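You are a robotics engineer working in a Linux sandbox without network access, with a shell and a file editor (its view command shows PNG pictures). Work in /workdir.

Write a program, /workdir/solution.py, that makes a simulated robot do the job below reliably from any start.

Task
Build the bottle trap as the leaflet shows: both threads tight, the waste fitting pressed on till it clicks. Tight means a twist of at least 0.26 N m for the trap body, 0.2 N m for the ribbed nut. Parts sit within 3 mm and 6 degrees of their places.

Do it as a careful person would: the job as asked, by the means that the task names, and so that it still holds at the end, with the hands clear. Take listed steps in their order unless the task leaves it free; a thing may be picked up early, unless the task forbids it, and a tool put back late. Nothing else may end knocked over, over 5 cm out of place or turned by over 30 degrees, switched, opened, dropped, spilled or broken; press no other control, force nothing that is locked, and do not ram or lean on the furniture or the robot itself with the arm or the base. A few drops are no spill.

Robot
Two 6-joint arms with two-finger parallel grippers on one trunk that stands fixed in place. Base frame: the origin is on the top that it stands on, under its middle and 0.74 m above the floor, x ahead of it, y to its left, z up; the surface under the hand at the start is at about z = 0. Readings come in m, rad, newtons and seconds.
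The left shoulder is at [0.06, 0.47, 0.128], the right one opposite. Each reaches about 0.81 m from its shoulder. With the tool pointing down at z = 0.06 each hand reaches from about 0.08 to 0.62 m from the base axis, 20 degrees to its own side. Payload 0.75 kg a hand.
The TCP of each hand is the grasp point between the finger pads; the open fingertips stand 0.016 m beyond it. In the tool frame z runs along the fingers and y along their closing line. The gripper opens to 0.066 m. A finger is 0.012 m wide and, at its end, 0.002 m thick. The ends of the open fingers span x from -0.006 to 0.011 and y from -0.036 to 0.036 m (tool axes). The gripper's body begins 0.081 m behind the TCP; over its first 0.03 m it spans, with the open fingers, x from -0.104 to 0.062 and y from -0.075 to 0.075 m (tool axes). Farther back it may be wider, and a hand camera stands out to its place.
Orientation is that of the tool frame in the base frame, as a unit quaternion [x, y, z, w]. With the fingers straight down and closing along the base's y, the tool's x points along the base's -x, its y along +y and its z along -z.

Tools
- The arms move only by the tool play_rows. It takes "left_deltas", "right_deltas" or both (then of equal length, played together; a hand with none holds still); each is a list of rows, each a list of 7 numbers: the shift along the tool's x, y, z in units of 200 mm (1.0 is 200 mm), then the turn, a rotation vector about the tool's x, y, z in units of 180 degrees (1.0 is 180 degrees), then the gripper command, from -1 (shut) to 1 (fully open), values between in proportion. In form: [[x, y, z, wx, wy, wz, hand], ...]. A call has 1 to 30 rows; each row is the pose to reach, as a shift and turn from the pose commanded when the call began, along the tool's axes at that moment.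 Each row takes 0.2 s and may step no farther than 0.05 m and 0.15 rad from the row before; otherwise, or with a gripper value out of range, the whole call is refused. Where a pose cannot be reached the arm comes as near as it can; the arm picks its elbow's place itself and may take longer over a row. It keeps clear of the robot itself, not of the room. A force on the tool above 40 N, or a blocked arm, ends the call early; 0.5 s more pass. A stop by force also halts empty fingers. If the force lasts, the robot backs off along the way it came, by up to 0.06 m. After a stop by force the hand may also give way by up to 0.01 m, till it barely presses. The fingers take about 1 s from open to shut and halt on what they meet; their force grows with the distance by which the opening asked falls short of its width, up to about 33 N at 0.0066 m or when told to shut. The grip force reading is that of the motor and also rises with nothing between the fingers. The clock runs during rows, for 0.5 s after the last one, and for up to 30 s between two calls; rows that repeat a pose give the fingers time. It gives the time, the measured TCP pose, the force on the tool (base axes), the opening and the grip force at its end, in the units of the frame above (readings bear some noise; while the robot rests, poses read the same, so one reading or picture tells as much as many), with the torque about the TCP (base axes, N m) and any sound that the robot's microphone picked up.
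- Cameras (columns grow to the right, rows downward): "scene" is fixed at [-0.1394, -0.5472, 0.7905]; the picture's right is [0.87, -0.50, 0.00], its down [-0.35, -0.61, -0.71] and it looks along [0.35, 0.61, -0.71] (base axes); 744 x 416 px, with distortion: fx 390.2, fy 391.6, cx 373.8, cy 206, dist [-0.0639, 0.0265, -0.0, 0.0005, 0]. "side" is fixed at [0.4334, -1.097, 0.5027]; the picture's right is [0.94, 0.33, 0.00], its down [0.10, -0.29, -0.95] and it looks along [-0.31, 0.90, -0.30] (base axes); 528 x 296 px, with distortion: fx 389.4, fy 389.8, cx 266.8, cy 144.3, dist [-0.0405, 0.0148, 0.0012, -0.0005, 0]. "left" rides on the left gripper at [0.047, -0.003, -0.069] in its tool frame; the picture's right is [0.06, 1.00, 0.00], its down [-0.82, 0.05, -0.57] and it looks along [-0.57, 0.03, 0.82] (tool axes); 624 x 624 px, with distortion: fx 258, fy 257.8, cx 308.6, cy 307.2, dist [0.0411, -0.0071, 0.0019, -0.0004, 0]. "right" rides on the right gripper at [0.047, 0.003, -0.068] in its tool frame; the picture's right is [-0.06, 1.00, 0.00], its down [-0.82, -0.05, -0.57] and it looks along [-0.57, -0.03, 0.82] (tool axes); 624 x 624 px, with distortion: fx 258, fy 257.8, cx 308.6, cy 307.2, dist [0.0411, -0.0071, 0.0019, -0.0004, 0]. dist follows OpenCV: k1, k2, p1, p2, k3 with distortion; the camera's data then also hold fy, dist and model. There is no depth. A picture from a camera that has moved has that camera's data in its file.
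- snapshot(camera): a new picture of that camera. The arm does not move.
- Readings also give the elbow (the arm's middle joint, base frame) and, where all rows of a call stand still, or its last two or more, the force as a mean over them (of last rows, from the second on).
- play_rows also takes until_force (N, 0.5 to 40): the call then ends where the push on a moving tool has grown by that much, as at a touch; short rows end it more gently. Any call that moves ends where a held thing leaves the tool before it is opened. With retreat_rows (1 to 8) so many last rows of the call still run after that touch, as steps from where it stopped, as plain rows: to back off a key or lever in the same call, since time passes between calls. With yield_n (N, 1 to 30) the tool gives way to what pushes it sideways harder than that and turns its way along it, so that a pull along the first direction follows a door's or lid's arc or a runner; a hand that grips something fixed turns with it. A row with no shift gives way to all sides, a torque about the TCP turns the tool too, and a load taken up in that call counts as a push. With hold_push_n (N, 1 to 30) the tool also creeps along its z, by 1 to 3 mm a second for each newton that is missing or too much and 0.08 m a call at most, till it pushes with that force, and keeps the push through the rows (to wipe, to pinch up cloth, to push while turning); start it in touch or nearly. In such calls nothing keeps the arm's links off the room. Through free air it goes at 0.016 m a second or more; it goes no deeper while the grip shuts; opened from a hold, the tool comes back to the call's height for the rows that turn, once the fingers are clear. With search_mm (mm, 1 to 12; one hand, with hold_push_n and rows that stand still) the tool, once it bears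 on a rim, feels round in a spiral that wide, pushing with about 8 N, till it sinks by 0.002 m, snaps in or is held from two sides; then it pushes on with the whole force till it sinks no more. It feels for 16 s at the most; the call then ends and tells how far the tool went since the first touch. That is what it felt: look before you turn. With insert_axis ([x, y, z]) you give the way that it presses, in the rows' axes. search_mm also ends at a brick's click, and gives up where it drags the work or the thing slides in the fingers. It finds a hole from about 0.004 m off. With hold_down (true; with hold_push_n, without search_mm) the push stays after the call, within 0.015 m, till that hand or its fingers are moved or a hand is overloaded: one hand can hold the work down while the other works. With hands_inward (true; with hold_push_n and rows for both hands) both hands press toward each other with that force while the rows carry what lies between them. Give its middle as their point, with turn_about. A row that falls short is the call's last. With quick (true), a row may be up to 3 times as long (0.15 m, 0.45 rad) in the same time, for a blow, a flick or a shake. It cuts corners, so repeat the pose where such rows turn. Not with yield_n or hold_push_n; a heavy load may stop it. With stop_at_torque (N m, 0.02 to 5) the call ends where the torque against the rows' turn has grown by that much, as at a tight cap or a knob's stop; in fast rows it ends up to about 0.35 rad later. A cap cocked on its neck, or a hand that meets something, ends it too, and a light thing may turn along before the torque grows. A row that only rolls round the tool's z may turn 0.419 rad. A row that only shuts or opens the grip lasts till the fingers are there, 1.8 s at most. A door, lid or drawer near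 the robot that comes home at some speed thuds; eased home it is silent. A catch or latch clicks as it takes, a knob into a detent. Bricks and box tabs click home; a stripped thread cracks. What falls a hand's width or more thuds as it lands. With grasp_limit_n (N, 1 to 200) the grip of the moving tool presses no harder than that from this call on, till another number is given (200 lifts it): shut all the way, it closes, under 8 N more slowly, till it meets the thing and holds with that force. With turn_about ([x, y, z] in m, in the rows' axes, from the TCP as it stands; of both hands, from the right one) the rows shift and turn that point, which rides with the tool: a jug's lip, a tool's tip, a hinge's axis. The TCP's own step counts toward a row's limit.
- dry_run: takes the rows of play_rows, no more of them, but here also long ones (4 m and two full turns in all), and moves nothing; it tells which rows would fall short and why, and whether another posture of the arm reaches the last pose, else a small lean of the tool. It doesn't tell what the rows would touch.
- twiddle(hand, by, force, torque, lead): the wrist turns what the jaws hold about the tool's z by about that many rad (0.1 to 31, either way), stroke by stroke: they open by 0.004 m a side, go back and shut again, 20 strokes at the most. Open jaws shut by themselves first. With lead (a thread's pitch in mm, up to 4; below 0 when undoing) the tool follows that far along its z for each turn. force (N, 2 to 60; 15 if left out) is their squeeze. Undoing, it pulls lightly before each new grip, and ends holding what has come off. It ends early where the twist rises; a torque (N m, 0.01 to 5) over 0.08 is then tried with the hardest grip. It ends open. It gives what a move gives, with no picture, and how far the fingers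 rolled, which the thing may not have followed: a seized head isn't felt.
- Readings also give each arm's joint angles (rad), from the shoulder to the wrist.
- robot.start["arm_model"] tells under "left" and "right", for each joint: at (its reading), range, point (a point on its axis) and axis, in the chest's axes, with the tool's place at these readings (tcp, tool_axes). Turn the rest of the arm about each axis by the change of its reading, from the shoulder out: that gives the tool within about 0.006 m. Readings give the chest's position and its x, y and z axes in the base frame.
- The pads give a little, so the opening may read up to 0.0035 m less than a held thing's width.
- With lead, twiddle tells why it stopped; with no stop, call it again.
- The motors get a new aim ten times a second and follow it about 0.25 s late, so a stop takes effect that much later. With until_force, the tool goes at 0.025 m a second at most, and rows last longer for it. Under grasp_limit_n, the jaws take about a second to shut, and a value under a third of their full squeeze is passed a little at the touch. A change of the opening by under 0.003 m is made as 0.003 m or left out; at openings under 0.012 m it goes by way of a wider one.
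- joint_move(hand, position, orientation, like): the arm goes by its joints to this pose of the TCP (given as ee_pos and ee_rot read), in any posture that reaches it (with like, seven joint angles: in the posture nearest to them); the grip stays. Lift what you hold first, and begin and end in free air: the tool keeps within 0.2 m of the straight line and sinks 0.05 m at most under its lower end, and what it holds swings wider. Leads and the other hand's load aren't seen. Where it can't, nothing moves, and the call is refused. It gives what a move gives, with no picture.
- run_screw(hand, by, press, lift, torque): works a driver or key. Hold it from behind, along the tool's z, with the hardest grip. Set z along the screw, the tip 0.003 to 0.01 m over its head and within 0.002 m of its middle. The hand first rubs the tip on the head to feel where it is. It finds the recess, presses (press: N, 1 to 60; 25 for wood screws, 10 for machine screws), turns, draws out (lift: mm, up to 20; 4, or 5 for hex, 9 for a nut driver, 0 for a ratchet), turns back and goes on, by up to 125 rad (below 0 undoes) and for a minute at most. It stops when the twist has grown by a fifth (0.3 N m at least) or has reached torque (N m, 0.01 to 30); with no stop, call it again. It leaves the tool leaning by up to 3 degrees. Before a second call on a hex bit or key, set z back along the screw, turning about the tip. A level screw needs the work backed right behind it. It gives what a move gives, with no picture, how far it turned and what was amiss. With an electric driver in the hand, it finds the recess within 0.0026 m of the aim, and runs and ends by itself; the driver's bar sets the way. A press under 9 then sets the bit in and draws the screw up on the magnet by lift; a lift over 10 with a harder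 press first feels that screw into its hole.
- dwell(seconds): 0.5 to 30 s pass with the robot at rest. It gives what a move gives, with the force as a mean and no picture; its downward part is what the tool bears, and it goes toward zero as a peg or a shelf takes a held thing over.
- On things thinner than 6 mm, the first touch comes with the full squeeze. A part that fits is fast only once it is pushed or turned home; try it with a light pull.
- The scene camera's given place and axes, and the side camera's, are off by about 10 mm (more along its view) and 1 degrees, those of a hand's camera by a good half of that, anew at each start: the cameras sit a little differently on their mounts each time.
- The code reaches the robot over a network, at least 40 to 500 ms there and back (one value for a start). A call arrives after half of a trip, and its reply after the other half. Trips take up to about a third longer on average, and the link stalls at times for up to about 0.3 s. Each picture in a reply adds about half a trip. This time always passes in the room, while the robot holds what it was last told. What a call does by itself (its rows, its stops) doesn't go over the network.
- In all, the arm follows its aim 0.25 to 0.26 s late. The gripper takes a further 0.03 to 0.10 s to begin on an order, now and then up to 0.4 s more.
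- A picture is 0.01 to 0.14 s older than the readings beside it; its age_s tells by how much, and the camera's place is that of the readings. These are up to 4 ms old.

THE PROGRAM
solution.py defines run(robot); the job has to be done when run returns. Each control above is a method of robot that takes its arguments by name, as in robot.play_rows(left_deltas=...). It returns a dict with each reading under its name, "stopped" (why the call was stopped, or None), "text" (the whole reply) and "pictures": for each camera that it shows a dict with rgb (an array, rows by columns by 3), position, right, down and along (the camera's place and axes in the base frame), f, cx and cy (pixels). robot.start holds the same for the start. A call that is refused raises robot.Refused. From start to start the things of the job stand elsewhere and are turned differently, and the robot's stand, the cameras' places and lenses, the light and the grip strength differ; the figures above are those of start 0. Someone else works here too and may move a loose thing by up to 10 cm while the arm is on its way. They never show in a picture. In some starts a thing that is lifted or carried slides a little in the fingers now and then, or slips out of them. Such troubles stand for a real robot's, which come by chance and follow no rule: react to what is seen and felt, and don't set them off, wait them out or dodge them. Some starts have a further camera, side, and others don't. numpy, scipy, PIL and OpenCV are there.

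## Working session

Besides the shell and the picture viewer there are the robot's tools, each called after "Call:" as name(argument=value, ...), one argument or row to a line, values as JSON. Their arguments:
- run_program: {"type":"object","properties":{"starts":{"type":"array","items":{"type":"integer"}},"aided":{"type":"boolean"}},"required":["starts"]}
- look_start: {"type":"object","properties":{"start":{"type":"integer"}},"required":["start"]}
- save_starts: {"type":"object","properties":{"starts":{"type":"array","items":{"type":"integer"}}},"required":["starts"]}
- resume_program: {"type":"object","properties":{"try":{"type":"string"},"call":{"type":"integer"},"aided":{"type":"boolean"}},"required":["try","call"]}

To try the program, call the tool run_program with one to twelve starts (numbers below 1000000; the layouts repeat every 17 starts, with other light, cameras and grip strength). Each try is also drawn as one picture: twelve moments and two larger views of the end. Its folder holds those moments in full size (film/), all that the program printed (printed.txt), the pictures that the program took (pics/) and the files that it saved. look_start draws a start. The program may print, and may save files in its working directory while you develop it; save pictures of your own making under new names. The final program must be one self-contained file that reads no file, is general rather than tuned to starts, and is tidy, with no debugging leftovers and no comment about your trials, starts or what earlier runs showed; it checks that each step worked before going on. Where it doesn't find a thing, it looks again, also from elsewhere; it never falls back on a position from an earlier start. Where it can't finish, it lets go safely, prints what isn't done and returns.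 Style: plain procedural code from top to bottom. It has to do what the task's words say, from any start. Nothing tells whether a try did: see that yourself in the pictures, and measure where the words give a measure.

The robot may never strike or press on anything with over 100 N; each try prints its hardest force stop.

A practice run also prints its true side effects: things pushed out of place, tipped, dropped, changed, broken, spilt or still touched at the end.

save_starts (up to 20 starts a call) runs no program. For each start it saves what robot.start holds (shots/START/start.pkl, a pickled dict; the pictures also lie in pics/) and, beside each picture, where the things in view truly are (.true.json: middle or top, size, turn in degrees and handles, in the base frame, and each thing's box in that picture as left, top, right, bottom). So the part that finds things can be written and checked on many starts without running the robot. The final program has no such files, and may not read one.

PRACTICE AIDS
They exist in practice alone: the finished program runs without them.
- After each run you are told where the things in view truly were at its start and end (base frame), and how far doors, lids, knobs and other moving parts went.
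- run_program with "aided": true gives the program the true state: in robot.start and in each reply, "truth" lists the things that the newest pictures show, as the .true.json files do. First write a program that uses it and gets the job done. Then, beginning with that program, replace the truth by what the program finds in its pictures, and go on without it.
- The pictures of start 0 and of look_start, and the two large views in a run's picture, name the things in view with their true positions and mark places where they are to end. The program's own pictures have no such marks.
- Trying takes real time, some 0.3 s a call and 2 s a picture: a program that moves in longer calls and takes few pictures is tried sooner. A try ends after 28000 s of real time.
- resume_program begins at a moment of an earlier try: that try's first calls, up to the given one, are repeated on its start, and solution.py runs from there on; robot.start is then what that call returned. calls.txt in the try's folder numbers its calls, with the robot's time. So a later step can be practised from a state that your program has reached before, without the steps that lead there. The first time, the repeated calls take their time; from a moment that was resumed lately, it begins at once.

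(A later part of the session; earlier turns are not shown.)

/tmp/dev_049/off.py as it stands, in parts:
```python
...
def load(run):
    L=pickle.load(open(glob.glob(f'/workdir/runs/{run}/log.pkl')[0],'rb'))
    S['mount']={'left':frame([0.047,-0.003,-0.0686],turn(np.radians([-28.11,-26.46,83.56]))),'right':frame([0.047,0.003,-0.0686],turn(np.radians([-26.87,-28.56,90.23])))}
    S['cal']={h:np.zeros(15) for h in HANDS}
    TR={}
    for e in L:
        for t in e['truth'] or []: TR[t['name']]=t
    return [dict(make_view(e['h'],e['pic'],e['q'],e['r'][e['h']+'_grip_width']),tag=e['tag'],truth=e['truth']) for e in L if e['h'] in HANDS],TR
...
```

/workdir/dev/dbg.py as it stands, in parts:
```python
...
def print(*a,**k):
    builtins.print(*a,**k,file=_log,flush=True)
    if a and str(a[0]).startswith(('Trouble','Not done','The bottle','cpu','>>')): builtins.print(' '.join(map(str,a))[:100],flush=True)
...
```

```bash
cd /workdir; grep -h "CHECKPOINT [04]" runs/052_start{85,86,87,91,93}/log.txt; grep -h "held ring" runs/052*/log.txt | cut -c1-150 | head -40; grep -h "TRUTH ring" runs/052*/log.txt | head -40; ls -la --time-style=full-iso runs/052_start85/log.txt runs/052_start96/log.txt; python3 - <<'E'
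import json,glob
f=glob.glob('/workdir/shots/*/pics/*right.true.json')[0]
for t in json.load(open(f)): print(t if not isinstance(t,dict) else {k:t[k] for k in t if k!='box'})
E
```

```text
CHECKPOINT 0 call 137 sim 252 18:24:02
CHECKPOINT 4 call 425 sim 709 18:33:56
CHECKPOINT 0 call 138 sim 241 18:23:40
CHECKPOINT 4 call 378 sim 580 18:31:27
CHECKPOINT 0 call 137 sim 292 18:24:11
CHECKPOINT 4 call 409 sim 785 18:35:06
CHECKPOINT 0 call 133 sim 253 18:23:39
CHECKPOINT 4 call 450 sim 780 18:34:36
CHECKPOINT 0 call 137 sim 254 18:23:54
CHECKPOINT 4 call 462 sim 770 18:35:10
   squeeze 0.98   held ring [  2.1 -26.8  16.7] tilt [0.1 0. ] moved [-1.4  0.  -0. ] w 0.0024 0.56
   squeeze 0.98   held ring [  2.2 -26.8  16.6] tilt [0.1 0. ] moved [ 0.1  0.  -0.1] w 0.0024 0.63
   squeeze 1.0   held ring [  3.6 -26.8  16.4] tilt [-0.1 -0. ] moved [-0.5  0.  -0.2] w 0.0018 0.57
   squeeze 1.0   held ring [  3.6 -26.8  16.3] tilt [-0.1 -0. ] moved [ 0.   0.  -0.1] w 0.0018 0.65
   squeeze 0.98   held ring [  4.5 -26.8  16.4] tilt [ 0.2 -0. ] moved [ 1.2  0.  -0. ] w 0.0023 0.6
   squeeze 0.98   held ring [  4.6 -26.8  16.2] tilt [ 0.2 -0. ] moved [ 0.   0.  -0.2] w 0.0023 0.63
   squeeze 1.0   held ring [ 4.3 26.8 17.3] tilt [-0.1 -0. ] moved [0.5 0.  0.3] w 0.0028 0.7
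   squeeze 1.0   held ring [ 4.2 26.8 17.5] tilt [-0.1 -0. ] moved [-0.1  0.   0.2] w 0.0028 0.68
   squeeze 1.0   held ring [  4.3 -26.8  16.3] tilt [0.1 0. ] moved [0.6 0.  0.4] w 0.0025 0.62
   squeeze 1.0   held ring [  4.3 -26.8  16.5] tilt [0.1 0. ] moved [-0.   0.   0.2] w 0.0025 0.7
   squeeze 0.98   held ring [  3.7 -26.8  16.9] tilt [0.2 0. ] moved [ 0.3  0.  -0.1] w 0.0015 0.62
   squeeze 0.98   held ring [  3.8 -26.8  16.8] tilt [0.2 0. ] moved [ 0.1  0.  -0.1] w 0.0015 0.7
   squeeze 0.98   held ring [  2.2 -26.8  17.1] tilt [-0.1  0. ] moved [-1.1  0.   0. ] w 0.0027 0.59
   squeeze 0.98   held ring [  2.3 -26.8  17.3] tilt [-0.1  0. ] moved [0.1 0.  0.2] w 0.0027 0.63
   squeeze 0.98   held ring [ 3.8 26.8 16.4] tilt [ 0.2 -0. ] moved [0.4 0.  0.1] w 0.0019 0.76
   squeeze 1.0   held ring [  1.9 -26.8  17.1] tilt [0.1 0. ] moved [-1.7  0.   0.1] w 0.0024 0.63
   squeeze 1.0   held ring [  1.9 -26.8  17.1] tilt [0.1 0. ] moved [0. 0. 0.] w 0.0024 0.71
   squeeze 1.0   held ring [  2.8 -26.8  16.8] tilt [ 0.2 -0. ] moved [-0.8  0.   0.1] w 0.0017 0.75
   squeeze 1.0   held ring [  2.9 -26.8  16.9] tilt [ 0.2 -0. ] moved [0.  0.  0.1] w 0.0017 0.74
   squeeze 1.0   held ring [  3.9 -26.8  16.5] tilt [-0.1 -0. ] moved [0.3 0.  0.4] w 0.0018 0.67
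   squeeze 1.0   held ring [  4.2 -26.8  16.4] tilt [-0.1 -0. ] moved [ 0.2  0.  -0.1] w 0.0018 0.74
   squeeze 1.0   held ring [  3.5 -26.8  16.2] tilt [-0. -0.] moved [-0.4  0.  -0.1] w 0.0034 0.66
   squeeze 1.0   held ring [  4.  -26.8  16.1] tilt [-0. -0.] moved [ 0.5  0.  -0. ] w 0.003 0.73
   squeeze 1.0   held ring [  2.3 -26.8  16.7] tilt [-0.  0.] moved [-0.9  0.   0.1] w 0.0021 0.57
   squeeze 1.0   held ring [  2.4 -26.8  16.7] tilt [-0.  0.] moved [0. 0. 0.] w 0.0019 0.62
   TRUTH ring [0.166, -0.002, 0.053] yaw -5.0 tilt 1 [0.05, 0.055] 
   TRUTH ring [0.166, -0.001, 0.038] yaw -4.0 tilt 0 [0.036, 0.04] 
   TRUTH ring [0.167, 0.002, 0.055] yaw -2.0 tilt 0 [0.052, 0.057] 
   TRUTH ring [0.167, 0.002, 0.038] yaw -2.0 tilt 0 [0.036, 0.04] 
   TRUTH ring [0.158, 0.001, 0.054] yaw -2.0 tilt 0 [0.051, 0.056] 
   TRUTH ring [0.158, 0.001, 0.038] yaw -2.0 tilt 0 [0.036, 0.04] 
   TRUTH ring [0.167, -0.003, 0.054] yaw -7.0 tilt 1 [0.052, 0.056] 
   TRUTH ring [0.174, -0.001, 0.038] yaw -6.0 tilt 0 [0.036, 0.04] 
   TRUTH ring [0.167, -0.001, 0.054] yaw 0.0 tilt 2 [0.051, 0.057] 
   TRUTH ring [0.164, 0.003, 0.038] yaw 0.0 tilt 0 [0.036, 0.04] 
   TRUTH ring [0.169, 0.001, 0.054] yaw -2.0 tilt 0 [0.051, 0.056] 
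   TRUTH ring [0.165, 0.003, 0.038] yaw -4.0 tilt 0 [0.036, 0.04] 
   TRUTH ring [0.169, 0.003, 0.053] yaw 149.0 tilt 0 [0.051, 0.055] 
   TRUTH ring [0.169, 0.002, 0.038] yaw 149.0 tilt 0 [0.036, 0.04] 
   TRUTH ring [0.202, -0.023, 0.024] yaw 168.0 tilt 124 [-0.004, 0.053] 
   TRUTH ring [0.16, 0.004, 0.054] yaw -154.0 tilt 180 [0.052, 0.056] 
   TRUTH ring [0.154, 0.003, 0.044] yaw -153.0 tilt 168 [0.034, 0.053] 
   TRUTH ring [0.183, -0.006, 0.054] yaw 151.0 tilt 1 [0.052, 0.056] 
   TRUTH ring [0.183, -0.007, 0.038] yaw 151.0 tilt 0 [0.036, 0.04] 
   TRUTH ring [0.164, -0.003, 0.054] yaw -2.0 tilt 0 [0.052, 0.056] 
   TRUTH ring [0.158, -0.005, 0.038] yaw -4.0 tilt 0 [0.036, 0.04] 
   TRUTH ring [0.165, -0.001, 0.055] yaw 3.0 tilt 2 [0.052, 0.058] 
   TRUTH ring [0.164, 0.001, 0.045] yaw 2.0 tilt 14 [0.035, 0.054] 
   TRUTH ring [0.164, 0.002, 0.053] yaw -3.0 tilt 1 [0.051, 0.055] 
   TRUTH ring [0.164, 0.003, 0.038] yaw -3.0 tilt 0 [0.036, 0.04] 
   TRUTH ring [0.179, 0.045, 0.038] yaw -105.0 tilt 0 [0.036, 0.04] 
   TRUTH ring [0.179, 0.045, 0.038] yaw -105.0 tilt 0 [0.036, 0.04] 
   TRUTH ring [0.179, 0.045, 0.038] yaw -105.0 tilt 0 [0.036, 0.04] 
   TRUTH ring [0.179, 0.045, 0.038] yaw -105.0 tilt 0 [0.036, 0.04] 
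   TRUTH ring [0.179, 0.045, 0.038] yaw -105.0 tilt 0 [0.036, 0.04] 
   TRUTH ring [0.179, 0.045, 0.038] yaw -105.0 tilt 0 [0.036, 0.04] 
   TRUTH ring [0.179, 0.045, 0.038] yaw -105.0 tilt 0 [0.036, 0.04] 
   TRUTH ring [0.179, 0.045, 0.038] yaw -105.0 tilt 0 [0.036, 0.04] 
   TRUTH ring [0.179, 0.045, 0.038] yaw -105.0 tilt 0 [0.036, 0.04] 
   TRUTH ring [0.179, 0.045, 0.038] yaw -105.0 tilt 0 [0.036, 0.04] 
   TRUTH ring [0.179, 0.045, 0.038] yaw -105.0 tilt 0 [0.036, 0.04] 
   TRUTH ring [0.179, 0.045, 0.038] yaw -105.0 tilt 0 [0.036, 0.04] 
   TRUTH ring [0.179, 0.045, 0.038] yaw -105.0 tilt 0 [0.036, 0.04] 
   TRUTH ring [0.179, 0.045, 0.038] yaw -105.0 tilt 0 [0.036, 0.04] 
   TRUTH ring [0.179, 0.045, 0.038] yaw -105.0 tilt 0 [0.036, 0.04] 
-rw-r--r-- 1 agent agent 28348 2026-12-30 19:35:24.312490621 +0000 runs/052_start85/log.txt
-rw-r--r-- 1 agent agent 16373 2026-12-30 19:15:37.632543913 +0000 runs/052_start96/log.txt
time_s
things
```

```bash
cd /workdir; for s in 88 92 94 96; do echo == $s; grep -A1 "^Trouble" runs/052_start$s/log.txt | grep -v "^--" | grep -v -B0 "trial failed" | cut -c1-200 | grep -v "> insert > need"; done; tail -30 runs/052_start96/log.txt | cut -c1-200
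```

```text
== 88
Trouble: the cup is not where it was
      at place_cup > shift > grasp > sight > need call 113
Trouble: the left arm was stopped: stopped in row 9 (left hand): the force on the tool passed its limit at 40 N (the readings are from after the stop); the commanded pose is now the measured one
      at screw_on_body > bring > make_ready > shift > set_down > sink > nudge > play call 246
Trouble: the right arm was stopped: stopped in row 17 (right hand): the held thing left the tool; the commanded pose is now the measured one
      at <lambda> > drop_in > bring > insert > offer > travel > swing > follow > play call 468
Trouble: the right arm was stopped: stopped in row 4 (right hand): the force on the tool passed its limit at 47 N (the readings are from after the stop); the commanded pose is now the measured one
      at <lambda> > drop_in > bring > make_ready > shift > grasp > line > follow > play call 513
Trouble: the right arm was stopped: stopped in row 4 (right hand): the force on the tool passed its limit at 46 N (the readings are from after the stop); the commanded pose is now the measured one
      at <lambda> > drop_in > bring > make_ready > shift > grasp > line > follow > play call 527
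Trouble: the right hand does not get to its place
      at <lambda> > drop_in > bring > make_ready > shift > grasp > settle call 559
Trouble: the right hand does not get to its place
      at <lambda> > drop_in > bring > make_ready > shift > grasp > settle call 592
Trouble: the right hand does not get to its place
      at <lambda> > drop_in > bring > make_ready > shift > grasp > settle call 625
Trouble: the washer is not where it was
      at <lambda> > drop_in > bring > make_ready > shift > grasp > sight > need call 643
--
--
--
--
--
--
--
--
--
--
--
--
Trouble: the washer is not in the fingers
      at <lambda> > drop_in > bring > grasp > need call 1859
Trouble: the right hand does not get to its place
      at <lambda> > drop_in > bring > grasp > settle call 1934
== 92
Trouble: the left arm was stopped: stopped in row 6 (left hand): the held thing left the tool; the commanded pose is now the measured one
      at <lambda> > drop_in > bring > insert > insert > offer > travel > swing > follow > play call 160
Trouble: the right arm was stopped: stopped in row 6 (right hand): the held thing left the tool; the commanded pose is now the measured one
      at <lambda> > drop_in > bring > insert > sink > nudge > play call 500
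--
Trouble: the right arm was stopped: stopped in row 10 (right hand): the held thing left the tool; the commanded pose is now the measured one
      at back_off > set_down > travel > line > follow > play call 698
Trouble: the right arm was stopped: stopped in row 8 (right hand): the held thing left the tool; the commanded pose is now the measured one
      at <lambda> > drop_in > bring > insert > offer > travel > line > follow > play call 768
--
Trouble: the washer is not in the fingers
      at <lambda> > drop_in > bring > grasp > need call 907
--
--
Trouble: the right arm was stopped: stopped in row 10 (right hand): the held thing left the tool; the commanded pose is now the measured one
      at <lambda> > drop_in > bring > insert > offer > travel > swing > follow > play call 1135
Trouble: the right arm was stopped: stopped in row 5 (right hand): the force on the tool passed its limit at 48 N (the readings are from after the stop); the commanded pose is now the measured one
      at <lambda> > drop_in > bring > make_ready > shift > grasp > travel > line > follow > play call 1177
Trouble: something beside the washer has been moved
      at <lambda> > drop_in > bring > make_ready > shift > grasp > need call 1190
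Trouble: row 1 steps farther than a row can; nothing moved
      at back_off > park > travel > swing > follow > play > call > call > call > _answer call 1191
Trouble: row 1 steps farther than a row can; nothing moved
      at back_off > park > travel > swing > follow > play > call > call > call > _answer call 1192
Trouble: row 1 steps farther than a row can; nothing moved
      at back_off > park > travel > swing > follow > play > call > call > call > _answer call 1193
== 94
Trouble: the cup is not where it was
      at place_cup > shift > grasp > sight > need call 112
Trouble: the left arm was stopped: stopped in row 5 (left hand): the held thing left the tool; the commanded pose is now the measured one
      at screw_on_body > rise > line > follow > play call 303
--
Trouble: the fingers did not meet the washer
      at <lambda> > drop_in > bring > grasp > need call 566
--
--
--
Trouble: the fingers did not meet the washer
      at <lambda> > drop_in > bring > grasp > need call 835
Trouble: the fingers did not meet the washer
      at <lambda> > drop_in > bring > grasp > need call 874
--
Trouble: the right arm was stopped: stopped in row 13 (right hand): the held thing left the tool; the commanded pose is now the measured one
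      at <lambda> > drop_in > bring > insert > offer > travel > swing > follow > play call 1112
Trouble: the right arm was stopped: stopped in row 4 (right hand): the force on the tool passed its limit at 40 N (the readings are from after the stop); the commanded pose is now the measured one
      at <lambda> > drop_in > bring > make_ready > shift > grasp > line > follow > play call 1157
Trouble: the stack is not where it was
      at <lambda> > drop_in > bring > steady > need call 1208
Trouble: a place is beyond the right arm
      at <lambda> > drop_in > bring > insert > offer > travel > need call 1307
Trouble: a place is beyond the right arm
      at <lambda> > drop_in > bring > insert > offer > travel > need call 1356
Trouble: a place is beyond the right arm
      at <lambda> > drop_in > bring > insert > offer > travel > need call 1410
Trouble: a place is beyond the right arm
      at <lambda> > drop_in > bring > insert > offer > travel > need call 1461
Trouble: a place is beyond the right arm
      at <lambda> > drop_in > bring > insert > offer > travel > need call 1512
Trouble: the washer is not in the fingers
      at <lambda> > drop_in > bring > grasp > need call 1564
Trouble: a place is beyond the right arm
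      at <lambda> > drop_in > bring > insert > offer > travel > need call 1640
Trouble: a place is beyond the right arm
      at <lambda> > drop_in > bring > insert > offer > travel > need call 1693
Trouble: a place is beyond the right arm
      at <lambda> > drop_in > bring > insert > offer > travel > need call 1747
Trouble: the fingers did not meet the washer
      at <lambda> > drop_in > bring > grasp > need call 1795
== 96
Trouble: the body is not on its thread
      at screw_on_body > regrip > need call 315
Trouble: the stack is not where it was
      at screw_on_body > regrip > hover > sight > need call 324
Trouble: the stack has fallen apart
      at screw_on_body > bring > recover call 452
Trouble: the cup is nowhere to be seen
      at place_cup > recover > need call 832
Trouble: the cup is nowhere to be seen
      at place_cup > recover > need call 1212
Trouble: the cup is not where it was
      at place_cup > shift > grasp > sight > need call 1574
Trouble: the cup is not where it was
      at place_cup > shift > grasp > sight > need call 1863
Trouble: the cup is not where it was
      at place_cup > shift > grasp > sight > need call 2155
Trouble: the fingers did not meet the cup
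      at place_cup > shift > grasp > need call 2450
  sought ring [0. 0. 0.] 1.0 0.0 15
   TRUTH ring [0.179, 0.045, 0.038] yaw -105.0 tilt 0 [0.036, 0.04] 
  sought ring [0. 0. 0.] 1.0 0.0 21
   TRUTH ring [0.179, 0.045, 0.038] yaw -105.0 tilt 0 [0.036, 0.04] 
  sought ring [0. 0. 0.] 1.0 0.0 27
   TRUTH ring [0.179, 0.045, 0.038] yaw -105.0 tilt 0 [0.036, 0.04] 
  sought body [-4.4 29.6 30.6] -0.0 0.34 5
   TRUTH body [0.19, 0.031, 0.082] yaw -119.0 tilt 18 [0.032, 0.133] 
  sought body [-3.6 29.7 30.3] 0.0 0.32 10
   TRUTH body [0.19, 0.031, 0.082] yaw -119.0 tilt 18 [0.032, 0.133] 
  sought body [362.3 -87.6  30.1] 0.06 0.38 15
   TRUTH body [0.19, 0.031, 0.082] yaw -119.0 tilt 18 [0.032, 0.133] 
  sought body [362.6 -87.5  29.7] 0.05 0.41 21
   TRUTH body [0.19, 0.031, 0.082] yaw -119.0 tilt 18 [0.032, 0.133] 
  sought body [ 192.4 -226.2    9.3] 0.97 0.26 27
   TRUTH body [0.19, 0.031, 0.082] yaw -119.0 tilt 18 [0.032, 0.133] 
  sought cup [ 379.8 -168.4    9.5] 0.97 0.52 6
   TRUTH cup [0.18, 0.045, 0.024] yaw -157.0 tilt 0 [0.0, 0.048] 
   grip right cup yaw -14 z [ 0.196  0.11  -0.974] pitch 0 cost 39.7 None
   sight cup [ 383.6 -166.7    9.6] moved [3.8 1.7 0. ] tilt [-11.1  -6.7] 0.57
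   sight cup [ 385.1 -169.8    9.3] moved [ 1.5 -3.1 -0.2] tilt [-10.7  -6.9] 0.52
#2450 4190s shut right p [ 378.8 -174.1   44.9] z [11.3  6.5] q5 0.31 F [1.0, 0.6, -1.5] T [0.13, -0.05, -0.01] w 0.0 g 25.5
Trouble: the fingers did not meet the cup
      at place_cup > shift > grasp > need call 2450
  sought ring [0. 0. 0.] 1.0 0.0 5
   TRUTH ring [0.179, 0.045, 0.038] yaw -105.0 tilt 0 [0.036, 0.04] 
  sought ring [0. 0. 0.] 1.0 0.0 10
   TRUTH ring [0.179, 0.045, 0.038] yaw -105.0 tilt 0 [0.036, 0.04] 
  sought ring [0. 0. 0.] 1.0 0.0 15
   TRUTH ring [0.179, 0.045, 0.038] yaw -105.0 tilt 0 [0.036, 0.04] 
```

```bash
cd /workdir; tail -5 runs/052_start96/printed.txt; tail -3 runs/052_start96/calls.txt | cut -c1-200; ls runs/052_start96 | head -30; free -g; nproc; grep -n -B32 -A12 "not on its thread" runs/052_start96/log.txt | cut -c1-220
```

```text
Trouble: the cup is nowhere to be seen
Trouble: the cup is not where it was
Trouble: the cup is not where it was
Trouble: the cup is not where it was
Trouble: the fingers did not meet the cup
2538 4338.6 s play_rows
2539 4340.1 s dwell
2540 4340.2 s snapshot
calls.txt
film
film.png
log.txt
pics
printed.txt
solution.py
state_0.pkl
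state_1.pkl
state_2.pkl
               total        used        free      shared  buff/cache   available
Mem:               3           0           3           0           0           3
Swap:              0           0           0
2
41-   sight tube [170.9 198.1   4.6] moved [ 0.  -0.2 -0.2] tilt [0. 0.] 0.61
42-#225 363s shut left p [170.3 198.  100.1] z [0.  0.4] q5 0.08 F [-1.2, 0.3, -0.5] T [0.1, -0.05, 0.01] w 0.03 g 33.1
43-   held tube [-1.3  0.6 95.2] tilt [ 0.5 -0.4] moved [-0.3  0.6 -0.2] w 0.03 0.55
44-   place tube [ 85. 180.   4.] 0 cost -14.1
45-   held tube [-1.2  0.2 95.3] tilt [ 0.4 -0.1] moved [ 0.1 -0.5  0. ] w 0.03 0.67
46-   grip left body yaw 9 z [-0.117  0.141 -0.983] pitch 80 cost 12.3 None
47-   sight body [142.9 331.2  33.4] moved [ 0.6 -0.2  0.5] tilt [ 36.5 -44.1] 0.57
48-   sight body [142.8 331.2  33.8] moved [-0.1 -0.   0.4] tilt [ 36.5 -44.1] 0.56
49-#253 404s shut left p [192.2 270.8  39. ] z [-6.9  8.2] q5 -0.03 F [3.9, -2.3, 7.2] T [0.2, 0.23, 0.03] w 0.037 g 33.1
50-   held body [76.2 -0.2 19.9] tilt [-56.4   0.1] moved [-0.6 -0.2 -1.3] w 0.037 0.5
51-   route left 2 lack [ 0.   0.   0.  16.8  0.   0.   0.   0.   0.   0.   0. ] [224.6 106.   78.5] height 310.0
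52-   place body [225. 100.   0.] -20 cost -24.0
53-   route left 2 lack [ 0.   0.   0.  16.8  0.   0.   0.   0.   0.   0.   0. ] [224.6 106.   93.5] height 310.0
54-   held body [72.5 -1.7 22.7] tilt [-56.4  -0.2] moved [-3.7 -1.5  2.8] w 0.037 0.44
55-   grip left body yaw -4 z [ 0.  0. -1.] pitch 0 cost 0.1 None
56-   grip left body yaw -4 z [ 0.  0. -1.] pitch 0 cost 0.1 None
57-   sight body [226.7 100.3   0.4] moved [1.1 4.4 0.4] tilt [0. 0.] 0.58
58-   sight body [226.6 100.6   0.7] moved [-0.   0.3  0.3] tilt [0. 0.] 0.59
59-#287 469s shut left p [227.2 101.   81.4] z [-0.  -0.2] q5 0.12 F [1.3, -4.2, 0.8] T [0.39, 0.05, -0.01] w 0.038 g 32.9
60-   held body [-0.1  0.3 80.2] tilt [ 0.1 -0.2] moved [-0.1  0.3 -0.3] w 0.038 0.58
61-   held body [ 0.   0.3 80.4] tilt [-0.1 -0.2] moved [ 0.1 -0.   0.3] w 0.038 0.57
62-   sight stack [164.9   1.1   1. ] moved [-0.   0.5  0.2] tilt [0. 0.] 0.76
63-   TRUTH body [0.177, -0.001, 0.09] yaw -16.0 tilt 2 [0.049, 0.13] 
64-   TRUTH cup [0.163, 0.002, 0.024] yaw -55.0 tilt 0 [0.0, 0.048] 
65-   TRUTH tube [0.082, 0.182, 0.067] yaw 174.0 tilt 0 [0.004, 0.129] 
66-   entered 1.7 1.7
67-   rests 1.7
68-#306 495s  left p [165.7   0.9 129.1] z [-0.5  0.2] q5 0.05 F [1.7, -8.5, 7.7] T [0.33, 0.07, 0.07] w 0.038 g 32.7
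69-#308 500s rolled left p [166.5   1.6 126.9] z [-0.3  0.5] q5 2.84 F [2.7, -12.6, 24.2] T [0.45, 0.08, 0.17] w 0.0378 g 33.1
70-   TRUTH body [0.152, 0.003, 0.086] yaw -175.0 tilt 2 [0.046, 0.127] 
71-   TRUTH cup [0.164, 0.007, 0.024] yaw 149.0 tilt 0 [0.0, 0.048] 
72-   gauge body [163.8   3.4  49.2] moved [-1.   2.3  2.3] 0.14 False
73:Trouble: the body is not on its thread
74-      at screw_on_body > regrip > need call 315
75-   sight stack [170.5  -6.8   1. ] moved [ 5.6 -7.9  0. ] tilt [0. 0.] 0.11
76-Trouble: the stack is not where it was
77-      at screw_on_body > regrip > hover > sight > need call 324
78-  sought stack [179.2  44.8   9.5] 0.97 0.29 5
79-   TRUTH stack [0.18, 0.045, 0.024] yaw -157.0 tilt 0 [0.0, 0.048] 
80-  sought stack [204.9  42.8   3.5] 1.0 0.24 10
81-   TRUTH stack [0.18, 0.045, 0.024] yaw -157.0 tilt 0 [0.0, 0.048] 
82-  sought stack [198.9  41.3  -0.9] 1.0 0.28 15
83-   TRUTH stack [0.18, 0.045, 0.024] yaw -157.0 tilt 0 [0.0, 0.048] 
84-  sought stack [207.1  36.2   1.7] 1.0 0.28 21
85-   TRUTH stack [0.18, 0.045, 0.024] yaw -157.0 tilt 0 [0.0, 0.048] 
```

View /workdir/runs/052_start96/film.png

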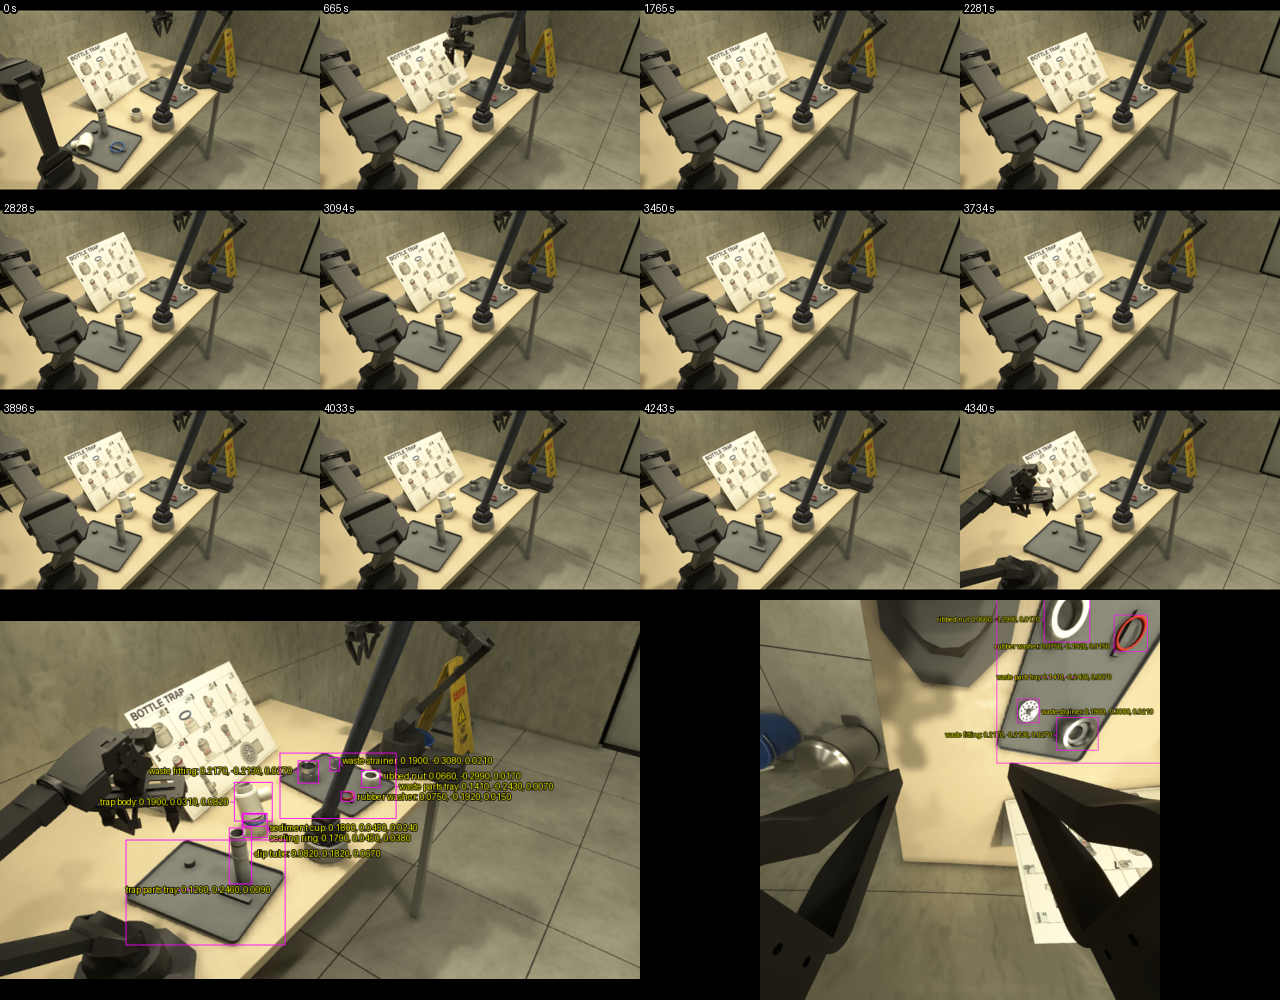

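```bash
cd /workdir; ls runs/052_start96/pics | grep -v json | sed -n 40,75p | tr '\n' ' '; sed -n 296,326p runs/052_start96/calls.txt | cut -c1-100; cat /tmp/m2.py; grep -h "entered" runs/05[12]*/log.txt | head -0; for f in runs/05[12]*/log.txt; do awk '/held body/{b=1} b&&/entered/{printf "%s ", $2; b=0}' $f; done
```

```text
1071_right.png 1074_scene.png 1078_left.png 107_left.png 1082_left.png 1086_left.png 1090_left.png 1094_left.png 1099_left.png 1102_scene.png 1106_right.png 1110_right.png 1114_right.png 1118_right.png 1122_right.png 1127_right.png 112_left.png 1130_scene.png 1134_left.png 1138_left.png 1142_left.png 1146_left.png 1151_left.png 1154_scene.png 1158_left.png 1162_left.png 1166_left.png 1170_left.png 1175_left.png 1178_scene.png 117_left.png 1182_right.png 1186_right.png 1190_right.png 1194_right.png 1199_right.png 296 479.7 s snapshot
297 481.4 s play_rows
298 482.8 s play_rows
299 484.4 s play_rows
300 486.0 s play_rows
301 487.6 s play_rows
302 487.6 s snapshot
303 489.5 s play_rows
304 491.3 s play_rows
305 493.1 s play_rows
306 495.1 s play_rows
307 496.7 s play_rows
308 499.7 s play_rows
309 499.8 s snapshot
310 501.4 s play_rows
311 503.0 s play_rows
312 505.2 s play_rows
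313 510.0 s play_rows
314 511.6 s dwell
315 511.6 s snapshot
316 513.5 s play_rows
317 513.7 s dry_run
318 514.9 s play_rows
319 520.7 s play_rows
320 520.9 s dry_run
321 526.7 s play_rows
322 527.9 s play_rows
323 529.5 s dwell
324 529.5 s snapshot
325 529.9 s dry_run
326 535.7 s play_rows
import pickle,numpy as np,cv2,sys
from PIL import Image
ims=[]
for a in sys.argv[1:]:
    run,n=a.split(':'); n=int(n)
    L,s=pickle.load(open(f'/workdir/runs/{run}/log.pkl','rb'))
    v=[v for v in L if v['n']<=n][-1]
    im=cv2.resize(np.ascontiguousarray(v['rgb']),(468,468),interpolation=cv2.INTER_AREA); cv2.putText(im,f"{run[-2:]} {v['n']}",(3,15),0,0.5,(0,255,0)); ims.append(im)
while len(ims)%3: ims.append(ims[0]*0)
Image.fromarray(np.vstack([np.hstack(ims[i:i+3]) for i in range(0,len(ims),3)])).save('/tmp/m1.png')
-0.4 -0.3 -0.1 0.4 1.5 0.2 0.2 -0.2 -0.5 0.3 0.8 -0.1 0.4 -0.4 -0.2 0.6 -0.3 -0.4 -0.4 0.4 0.2 0.1 1.7 
```

```bash
cd /workdir; cat > /tmp/m3.py <<'E'
import numpy as np,cv2,sys,glob
from PIL import Image
ims=[]
run=sys.argv[1]
for n in sys.argv[2:]:
    f=glob.glob(f'/workdir/runs/{run}/pics/{int(n):03d}_*.png')[0]
    im=np.array(Image.open(f).convert('RGB'))
    if 'scene' in f: im=im[:,164:580]
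    im=cv2.resize(im,(468,468),interpolation=cv2.INTER_AREA); cv2.putText(im,n,(3,15),0,0.5,(0,255,0)); ims.append(im)
while len(ims)%3: ims.append(ims[0]*0)
Image.fromarray(np.vstack([np.hstack(ims[i:i+3]) for i in range(0,len(ims),3)])).save('/tmp/m1.png')
E
python3 /tmp/m3.py 052_start96 296 302 309 315 324 $(ls runs/052_start96/pics | grep png | sort -n | awk -F_ '$1>324{print $1; exit}')
```

```text
Traceback (most recent call last):
  File "/tmp/m3.py", line 6, in <module>
    f=glob.glob(f'/workdir/runs/{run}/pics/{int(n):03d}_*.png')[0]
      ~~~~~~~~~~~~~~~~~~~~~~~~~~~~~~~~~~~~~~~~~~~~~~~~~~~~~~~~~^^^
IndexError: list index out of range
```

View /tmp/m1.png

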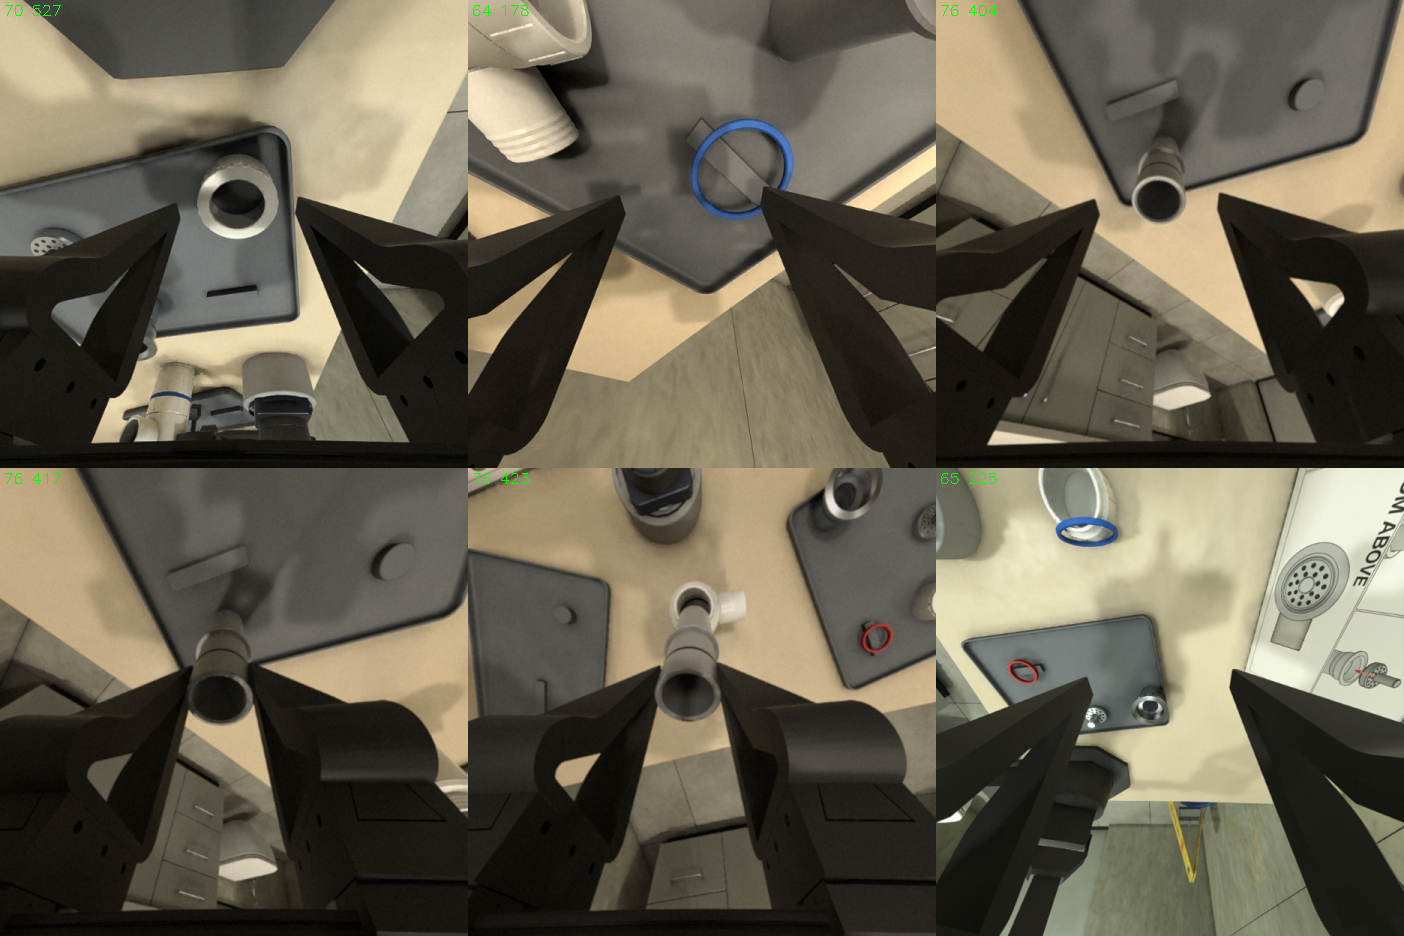

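```bash
cd /workdir; ls runs/052_start96/pics | grep png | sort -n | awk -F_ '$1>270 && $1<345' | tr '\n' ' '; python3 /tmp/m3.py 052_start96 $(ls runs/052_start96/pics | grep png | sort -n | awk -F_ '$1>290 && $1<333{print $1}' | head -6)
```

```text
282_left.png 285_left.png 291_left.png 299_left.png 317_left.png 320_left.png 328_left.png 334_left.png 340_scene.png 
```

View /tmp/m1.png

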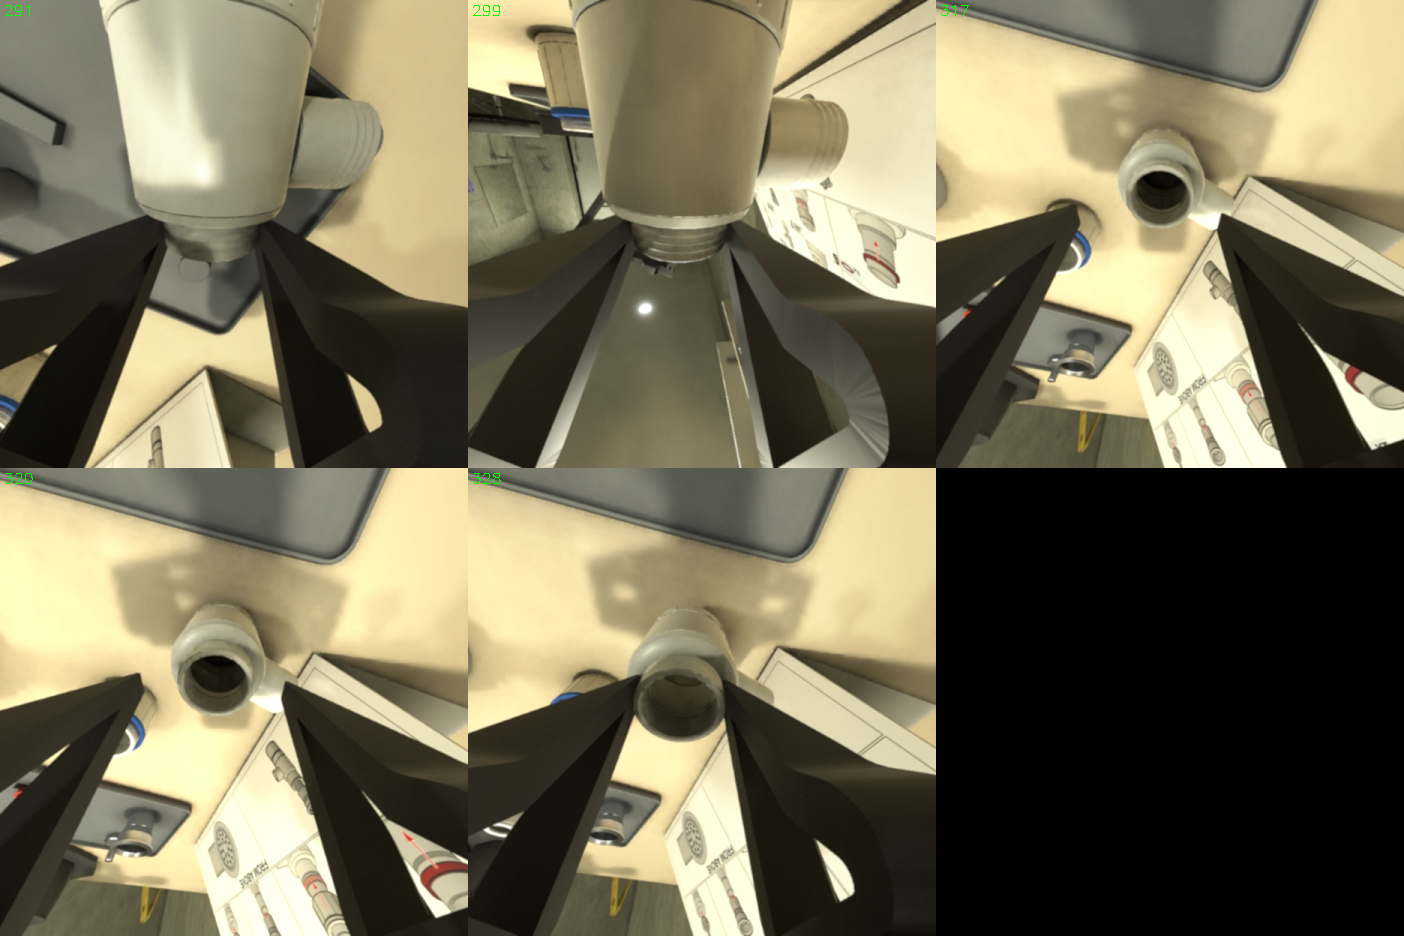

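```bash
cd /workdir; python3 /tmp/m3.py 052_start96 $(ls runs/052_start96/pics | grep png | sort -n | awk -F_ '$1>330 {print $1}' | head -6)
```

```text
(no output)
```

View /tmp/m1.png

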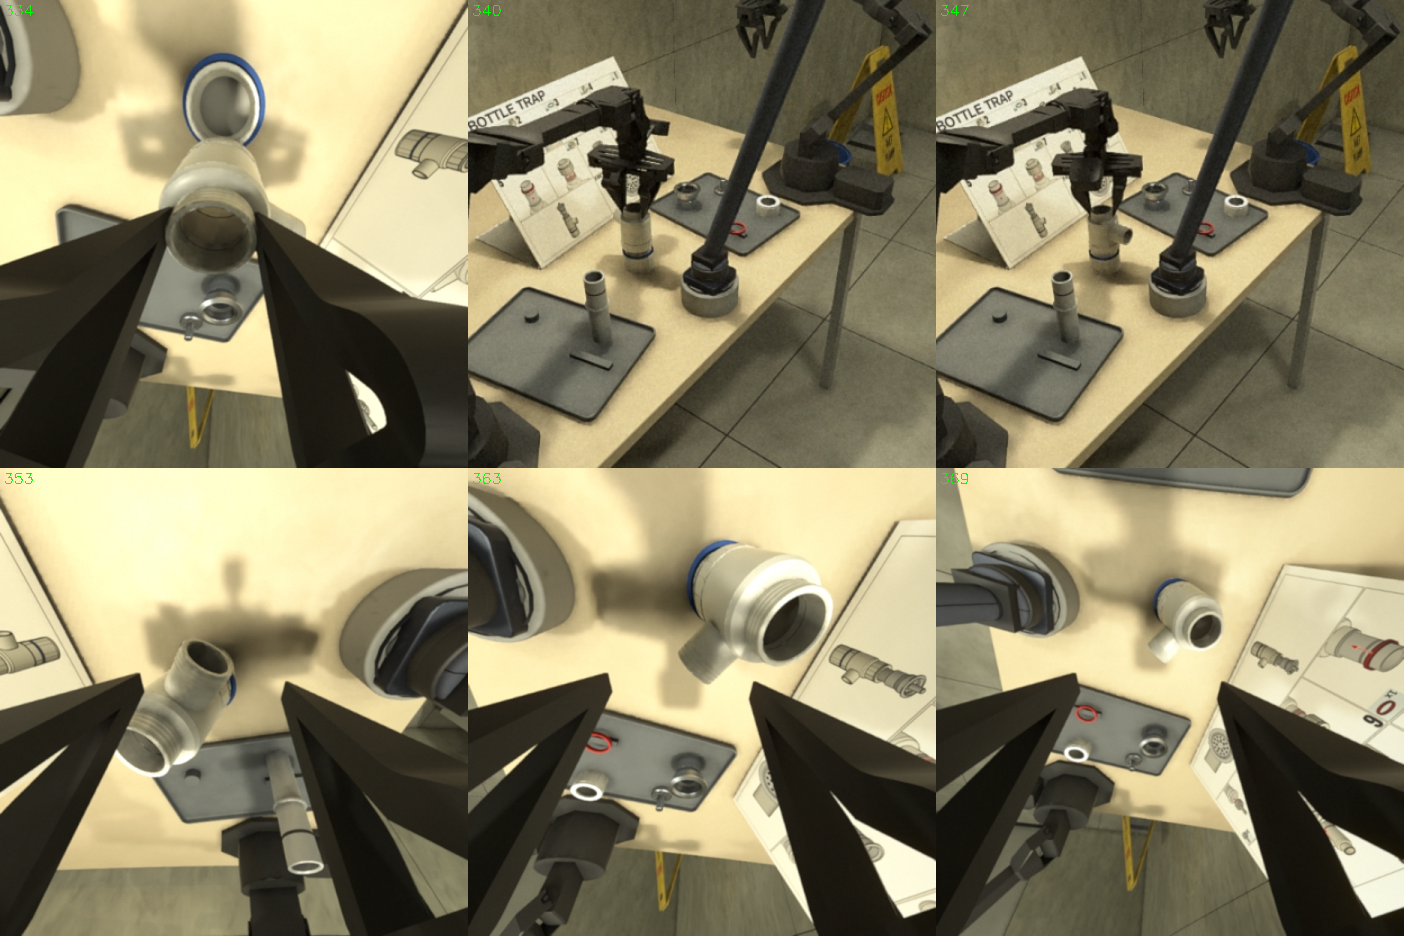

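```bash
cd /workdir; cat > /tmp/st.py <<'E'
import re,glob,sys
import numpy as np
def vec(s): return np.array(list(map(float,s.replace(',',' ').split())))
for f in sorted(glob.glob('/workdir/runs/05[12]*/log.txt')):
    L=open(f).read().split('\n'); 
    for i,l in enumerate(L):
        if 'held body' in l: held=vec(re.search(r'\[(.*?)\]',l)[1]); on=True
        if 'sight stack' in l: st=vec(re.search(r'\[(.*?)\]',l)[1])
        if 'entered' in l and any('TRUTH body' in x for x in L[i-4:i]):
            out=[]
            for x in L[i:i+22]:
                if 'entered' in x: out.append('e'+x.split()[1])
                m=re.search(r'(rolled)? (left|right) p \[(.*?)\].*F \[(.*?)\] T \[(.*?)\]',x)
                if m and 'steady' not in x: out.append(f"{'R' if m[1] else ''}{vec(m[3])[2]-held[2]-st[2]:.1f}(F{vec(m[4])[2]:.0f})")
                if 'TRUTH body' in x: out.append('t'+x.split('[')[-1].split(',')[0][3:]+'/'+x.split('tilt ')[1].split()[0])
                if 'TRUTH cup' in x: out.append('c'+x.split('yaw ')[1].split()[0][:-2])
                if 'gauge body' in x: out.append(f"g{vec(re.search(r'[[](.*?)[]]',x)[1])[2]-st[2]:.1f}")
            c0=[x for x in L[i-4:i] if 'TRUTH cup' in x][0].split('yaw ')[1].split()[0]
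            print(f[-10:-8],c0,*out[:16])
E
python3 /tmp/st.py 2>/dev/null
```

```text
61 -133.0 e-0.4 45.6(F1) R43.2(F20) t45/0 c-133 g44.3 R40.5(F14) t41/1 c-140 g41.1 t13/0 c-140 g39.0
62 -115.0 e-0.3 45.8(F-4) R43.2(F19) t45/0 c-116 g43.9 R40.2(F20) t42/1 c-118 g41.2 t11/2 c-118 g39.4
63 -62.0 e-0.1 45.9(F3) R43.8(F20) t45/0 c-62 g44.3 R39.8(F12) t42/0 c-66 g41.6 t11/1 c-67 g40.0
64 100.0 e0.4 46.4(F-3) R44.1(F18) t44/0 c99 g44.5 R42.6(F12) t42/0 c96 g41.7 t11/1 c96 g40.0
66 -111.0 e1.5 47.5(F1) R45.3(F21) t46/2 c92 g47.1 R45.9(F21) t46/2 c129 g47.0 R43.7(F15) t45/1 c-90 g45.0 R41.7(F16) t42/1
67 -43.0 e0.2 46.2(F-0) R42.9(F16) t45/0 c-43 g43.7 R40.1(F18) t42/0 c-45 g41.1 t1/1 c-44 g39.2
68 -135.0 e0.2 46.1(F-2) R43.3(F22) t45/0 c-138 g43.9 R40.2(F15) t41/1 c-144 g41.6 t09/2 c-145 g39.4
70 -63.0 e-0.2 45.8(F-2) R43.4(F15) t45/0 c-63 g43.7 R40.4(F17) t42/0 c-64 g41.0 t13/0 c-64 g39.1
71 -59.0 e-0.5 45.6(F-6) R43.5(F17) t44/0 c-59 g44.1 R40.5(F16) t42/0 c-62 g41.3 t08/1 c-63 g39.4
73 -122.0 e0.3 46.3(F4) R44.1(F16) t45/0 c-122 g44.8 R40.5(F19) t42/1 c-126 g42.0 t11/1 c-128 g39.9
76 97.0 e0.8 46.9(F0) R44.0(F13) t44/2 c94 g44.0 R41.4(F11) t42/2 c80 g41.6 t12/3 c79 g39.9
85 -135.0 e-0.1 45.8(F-4) R42.5(F17) t45/0 c-136 g43.8 R39.7(F19) t41/2 c-143 g41.1 t11/2 c-145 g39.4
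86 -66.0 e0.4 46.5(F-2) R43.1(F17) t45/0 c-67 g43.8 R40.3(F10) t42/0 c-69 g41.1 t11/1 c-69 g39.1
87 -70.0 e-0.4 45.6(F-2) R43.0(F13) t45/0 c-72 g43.5 t13/1 c-106 g39.2 t4/0 c-59
88 -121.0 e-0.2 45.9(F1) R43.0(F17) t45/0 c-123 g44.0 R40.4(F12) t42/1 c-129 g41.9 t12/1 c-129 g39.4
89 -171.0 e0.6 46.6(F2) R44.1(F11) t44/0 c-174 g44.0 R40.6(F13) t42/0 c-176 g41.2 t09/1 c-176 g39.4
90 -65.0 e-0.3 45.7(F-5) R42.5(F14) t44/0 c-67 g43.6 R40.7(F13) t42/2 c-79 g41.0 t1/2 c-80 g38.8
91 48.0 e-0.4 45.6(F1) R42.5(F21) t44/0 c47 g44.1 R39.5(F16) t41/1 c41 g41.2 t09/2 c40 g39.3
92 -35.0 e-0.4 45.6(F-4) R43.7(F18) t45/0 c-37 g44.1 R42.5(F11) t42/0 c-38 g41.1 t13/0 c-38 g39.4
93 97.0 e0.4 46.4(F-7) R43.3(F14) t45/0 c96 g43.7 R41.3(F17) t42/1 c87 g41.3 t1/3 c84 g39.3
94 -153.0 e0.2 46.2(F3) R43.7(F17) t45/0 c-153 g44.3 R41.9(F17) t42/0 c-153 g41.4 g41.3
95 -133.0 e0.1 46.1(F-0) R43.9(F21) t45/0 c-133 g44.1 R39.2(F12) t42/0 c-135 g41.6 t1/1 c-135 g39.5
96 -55.0 e1.7 47.7(F8) R45.5(F24) t46/2 c149 g48.2
```

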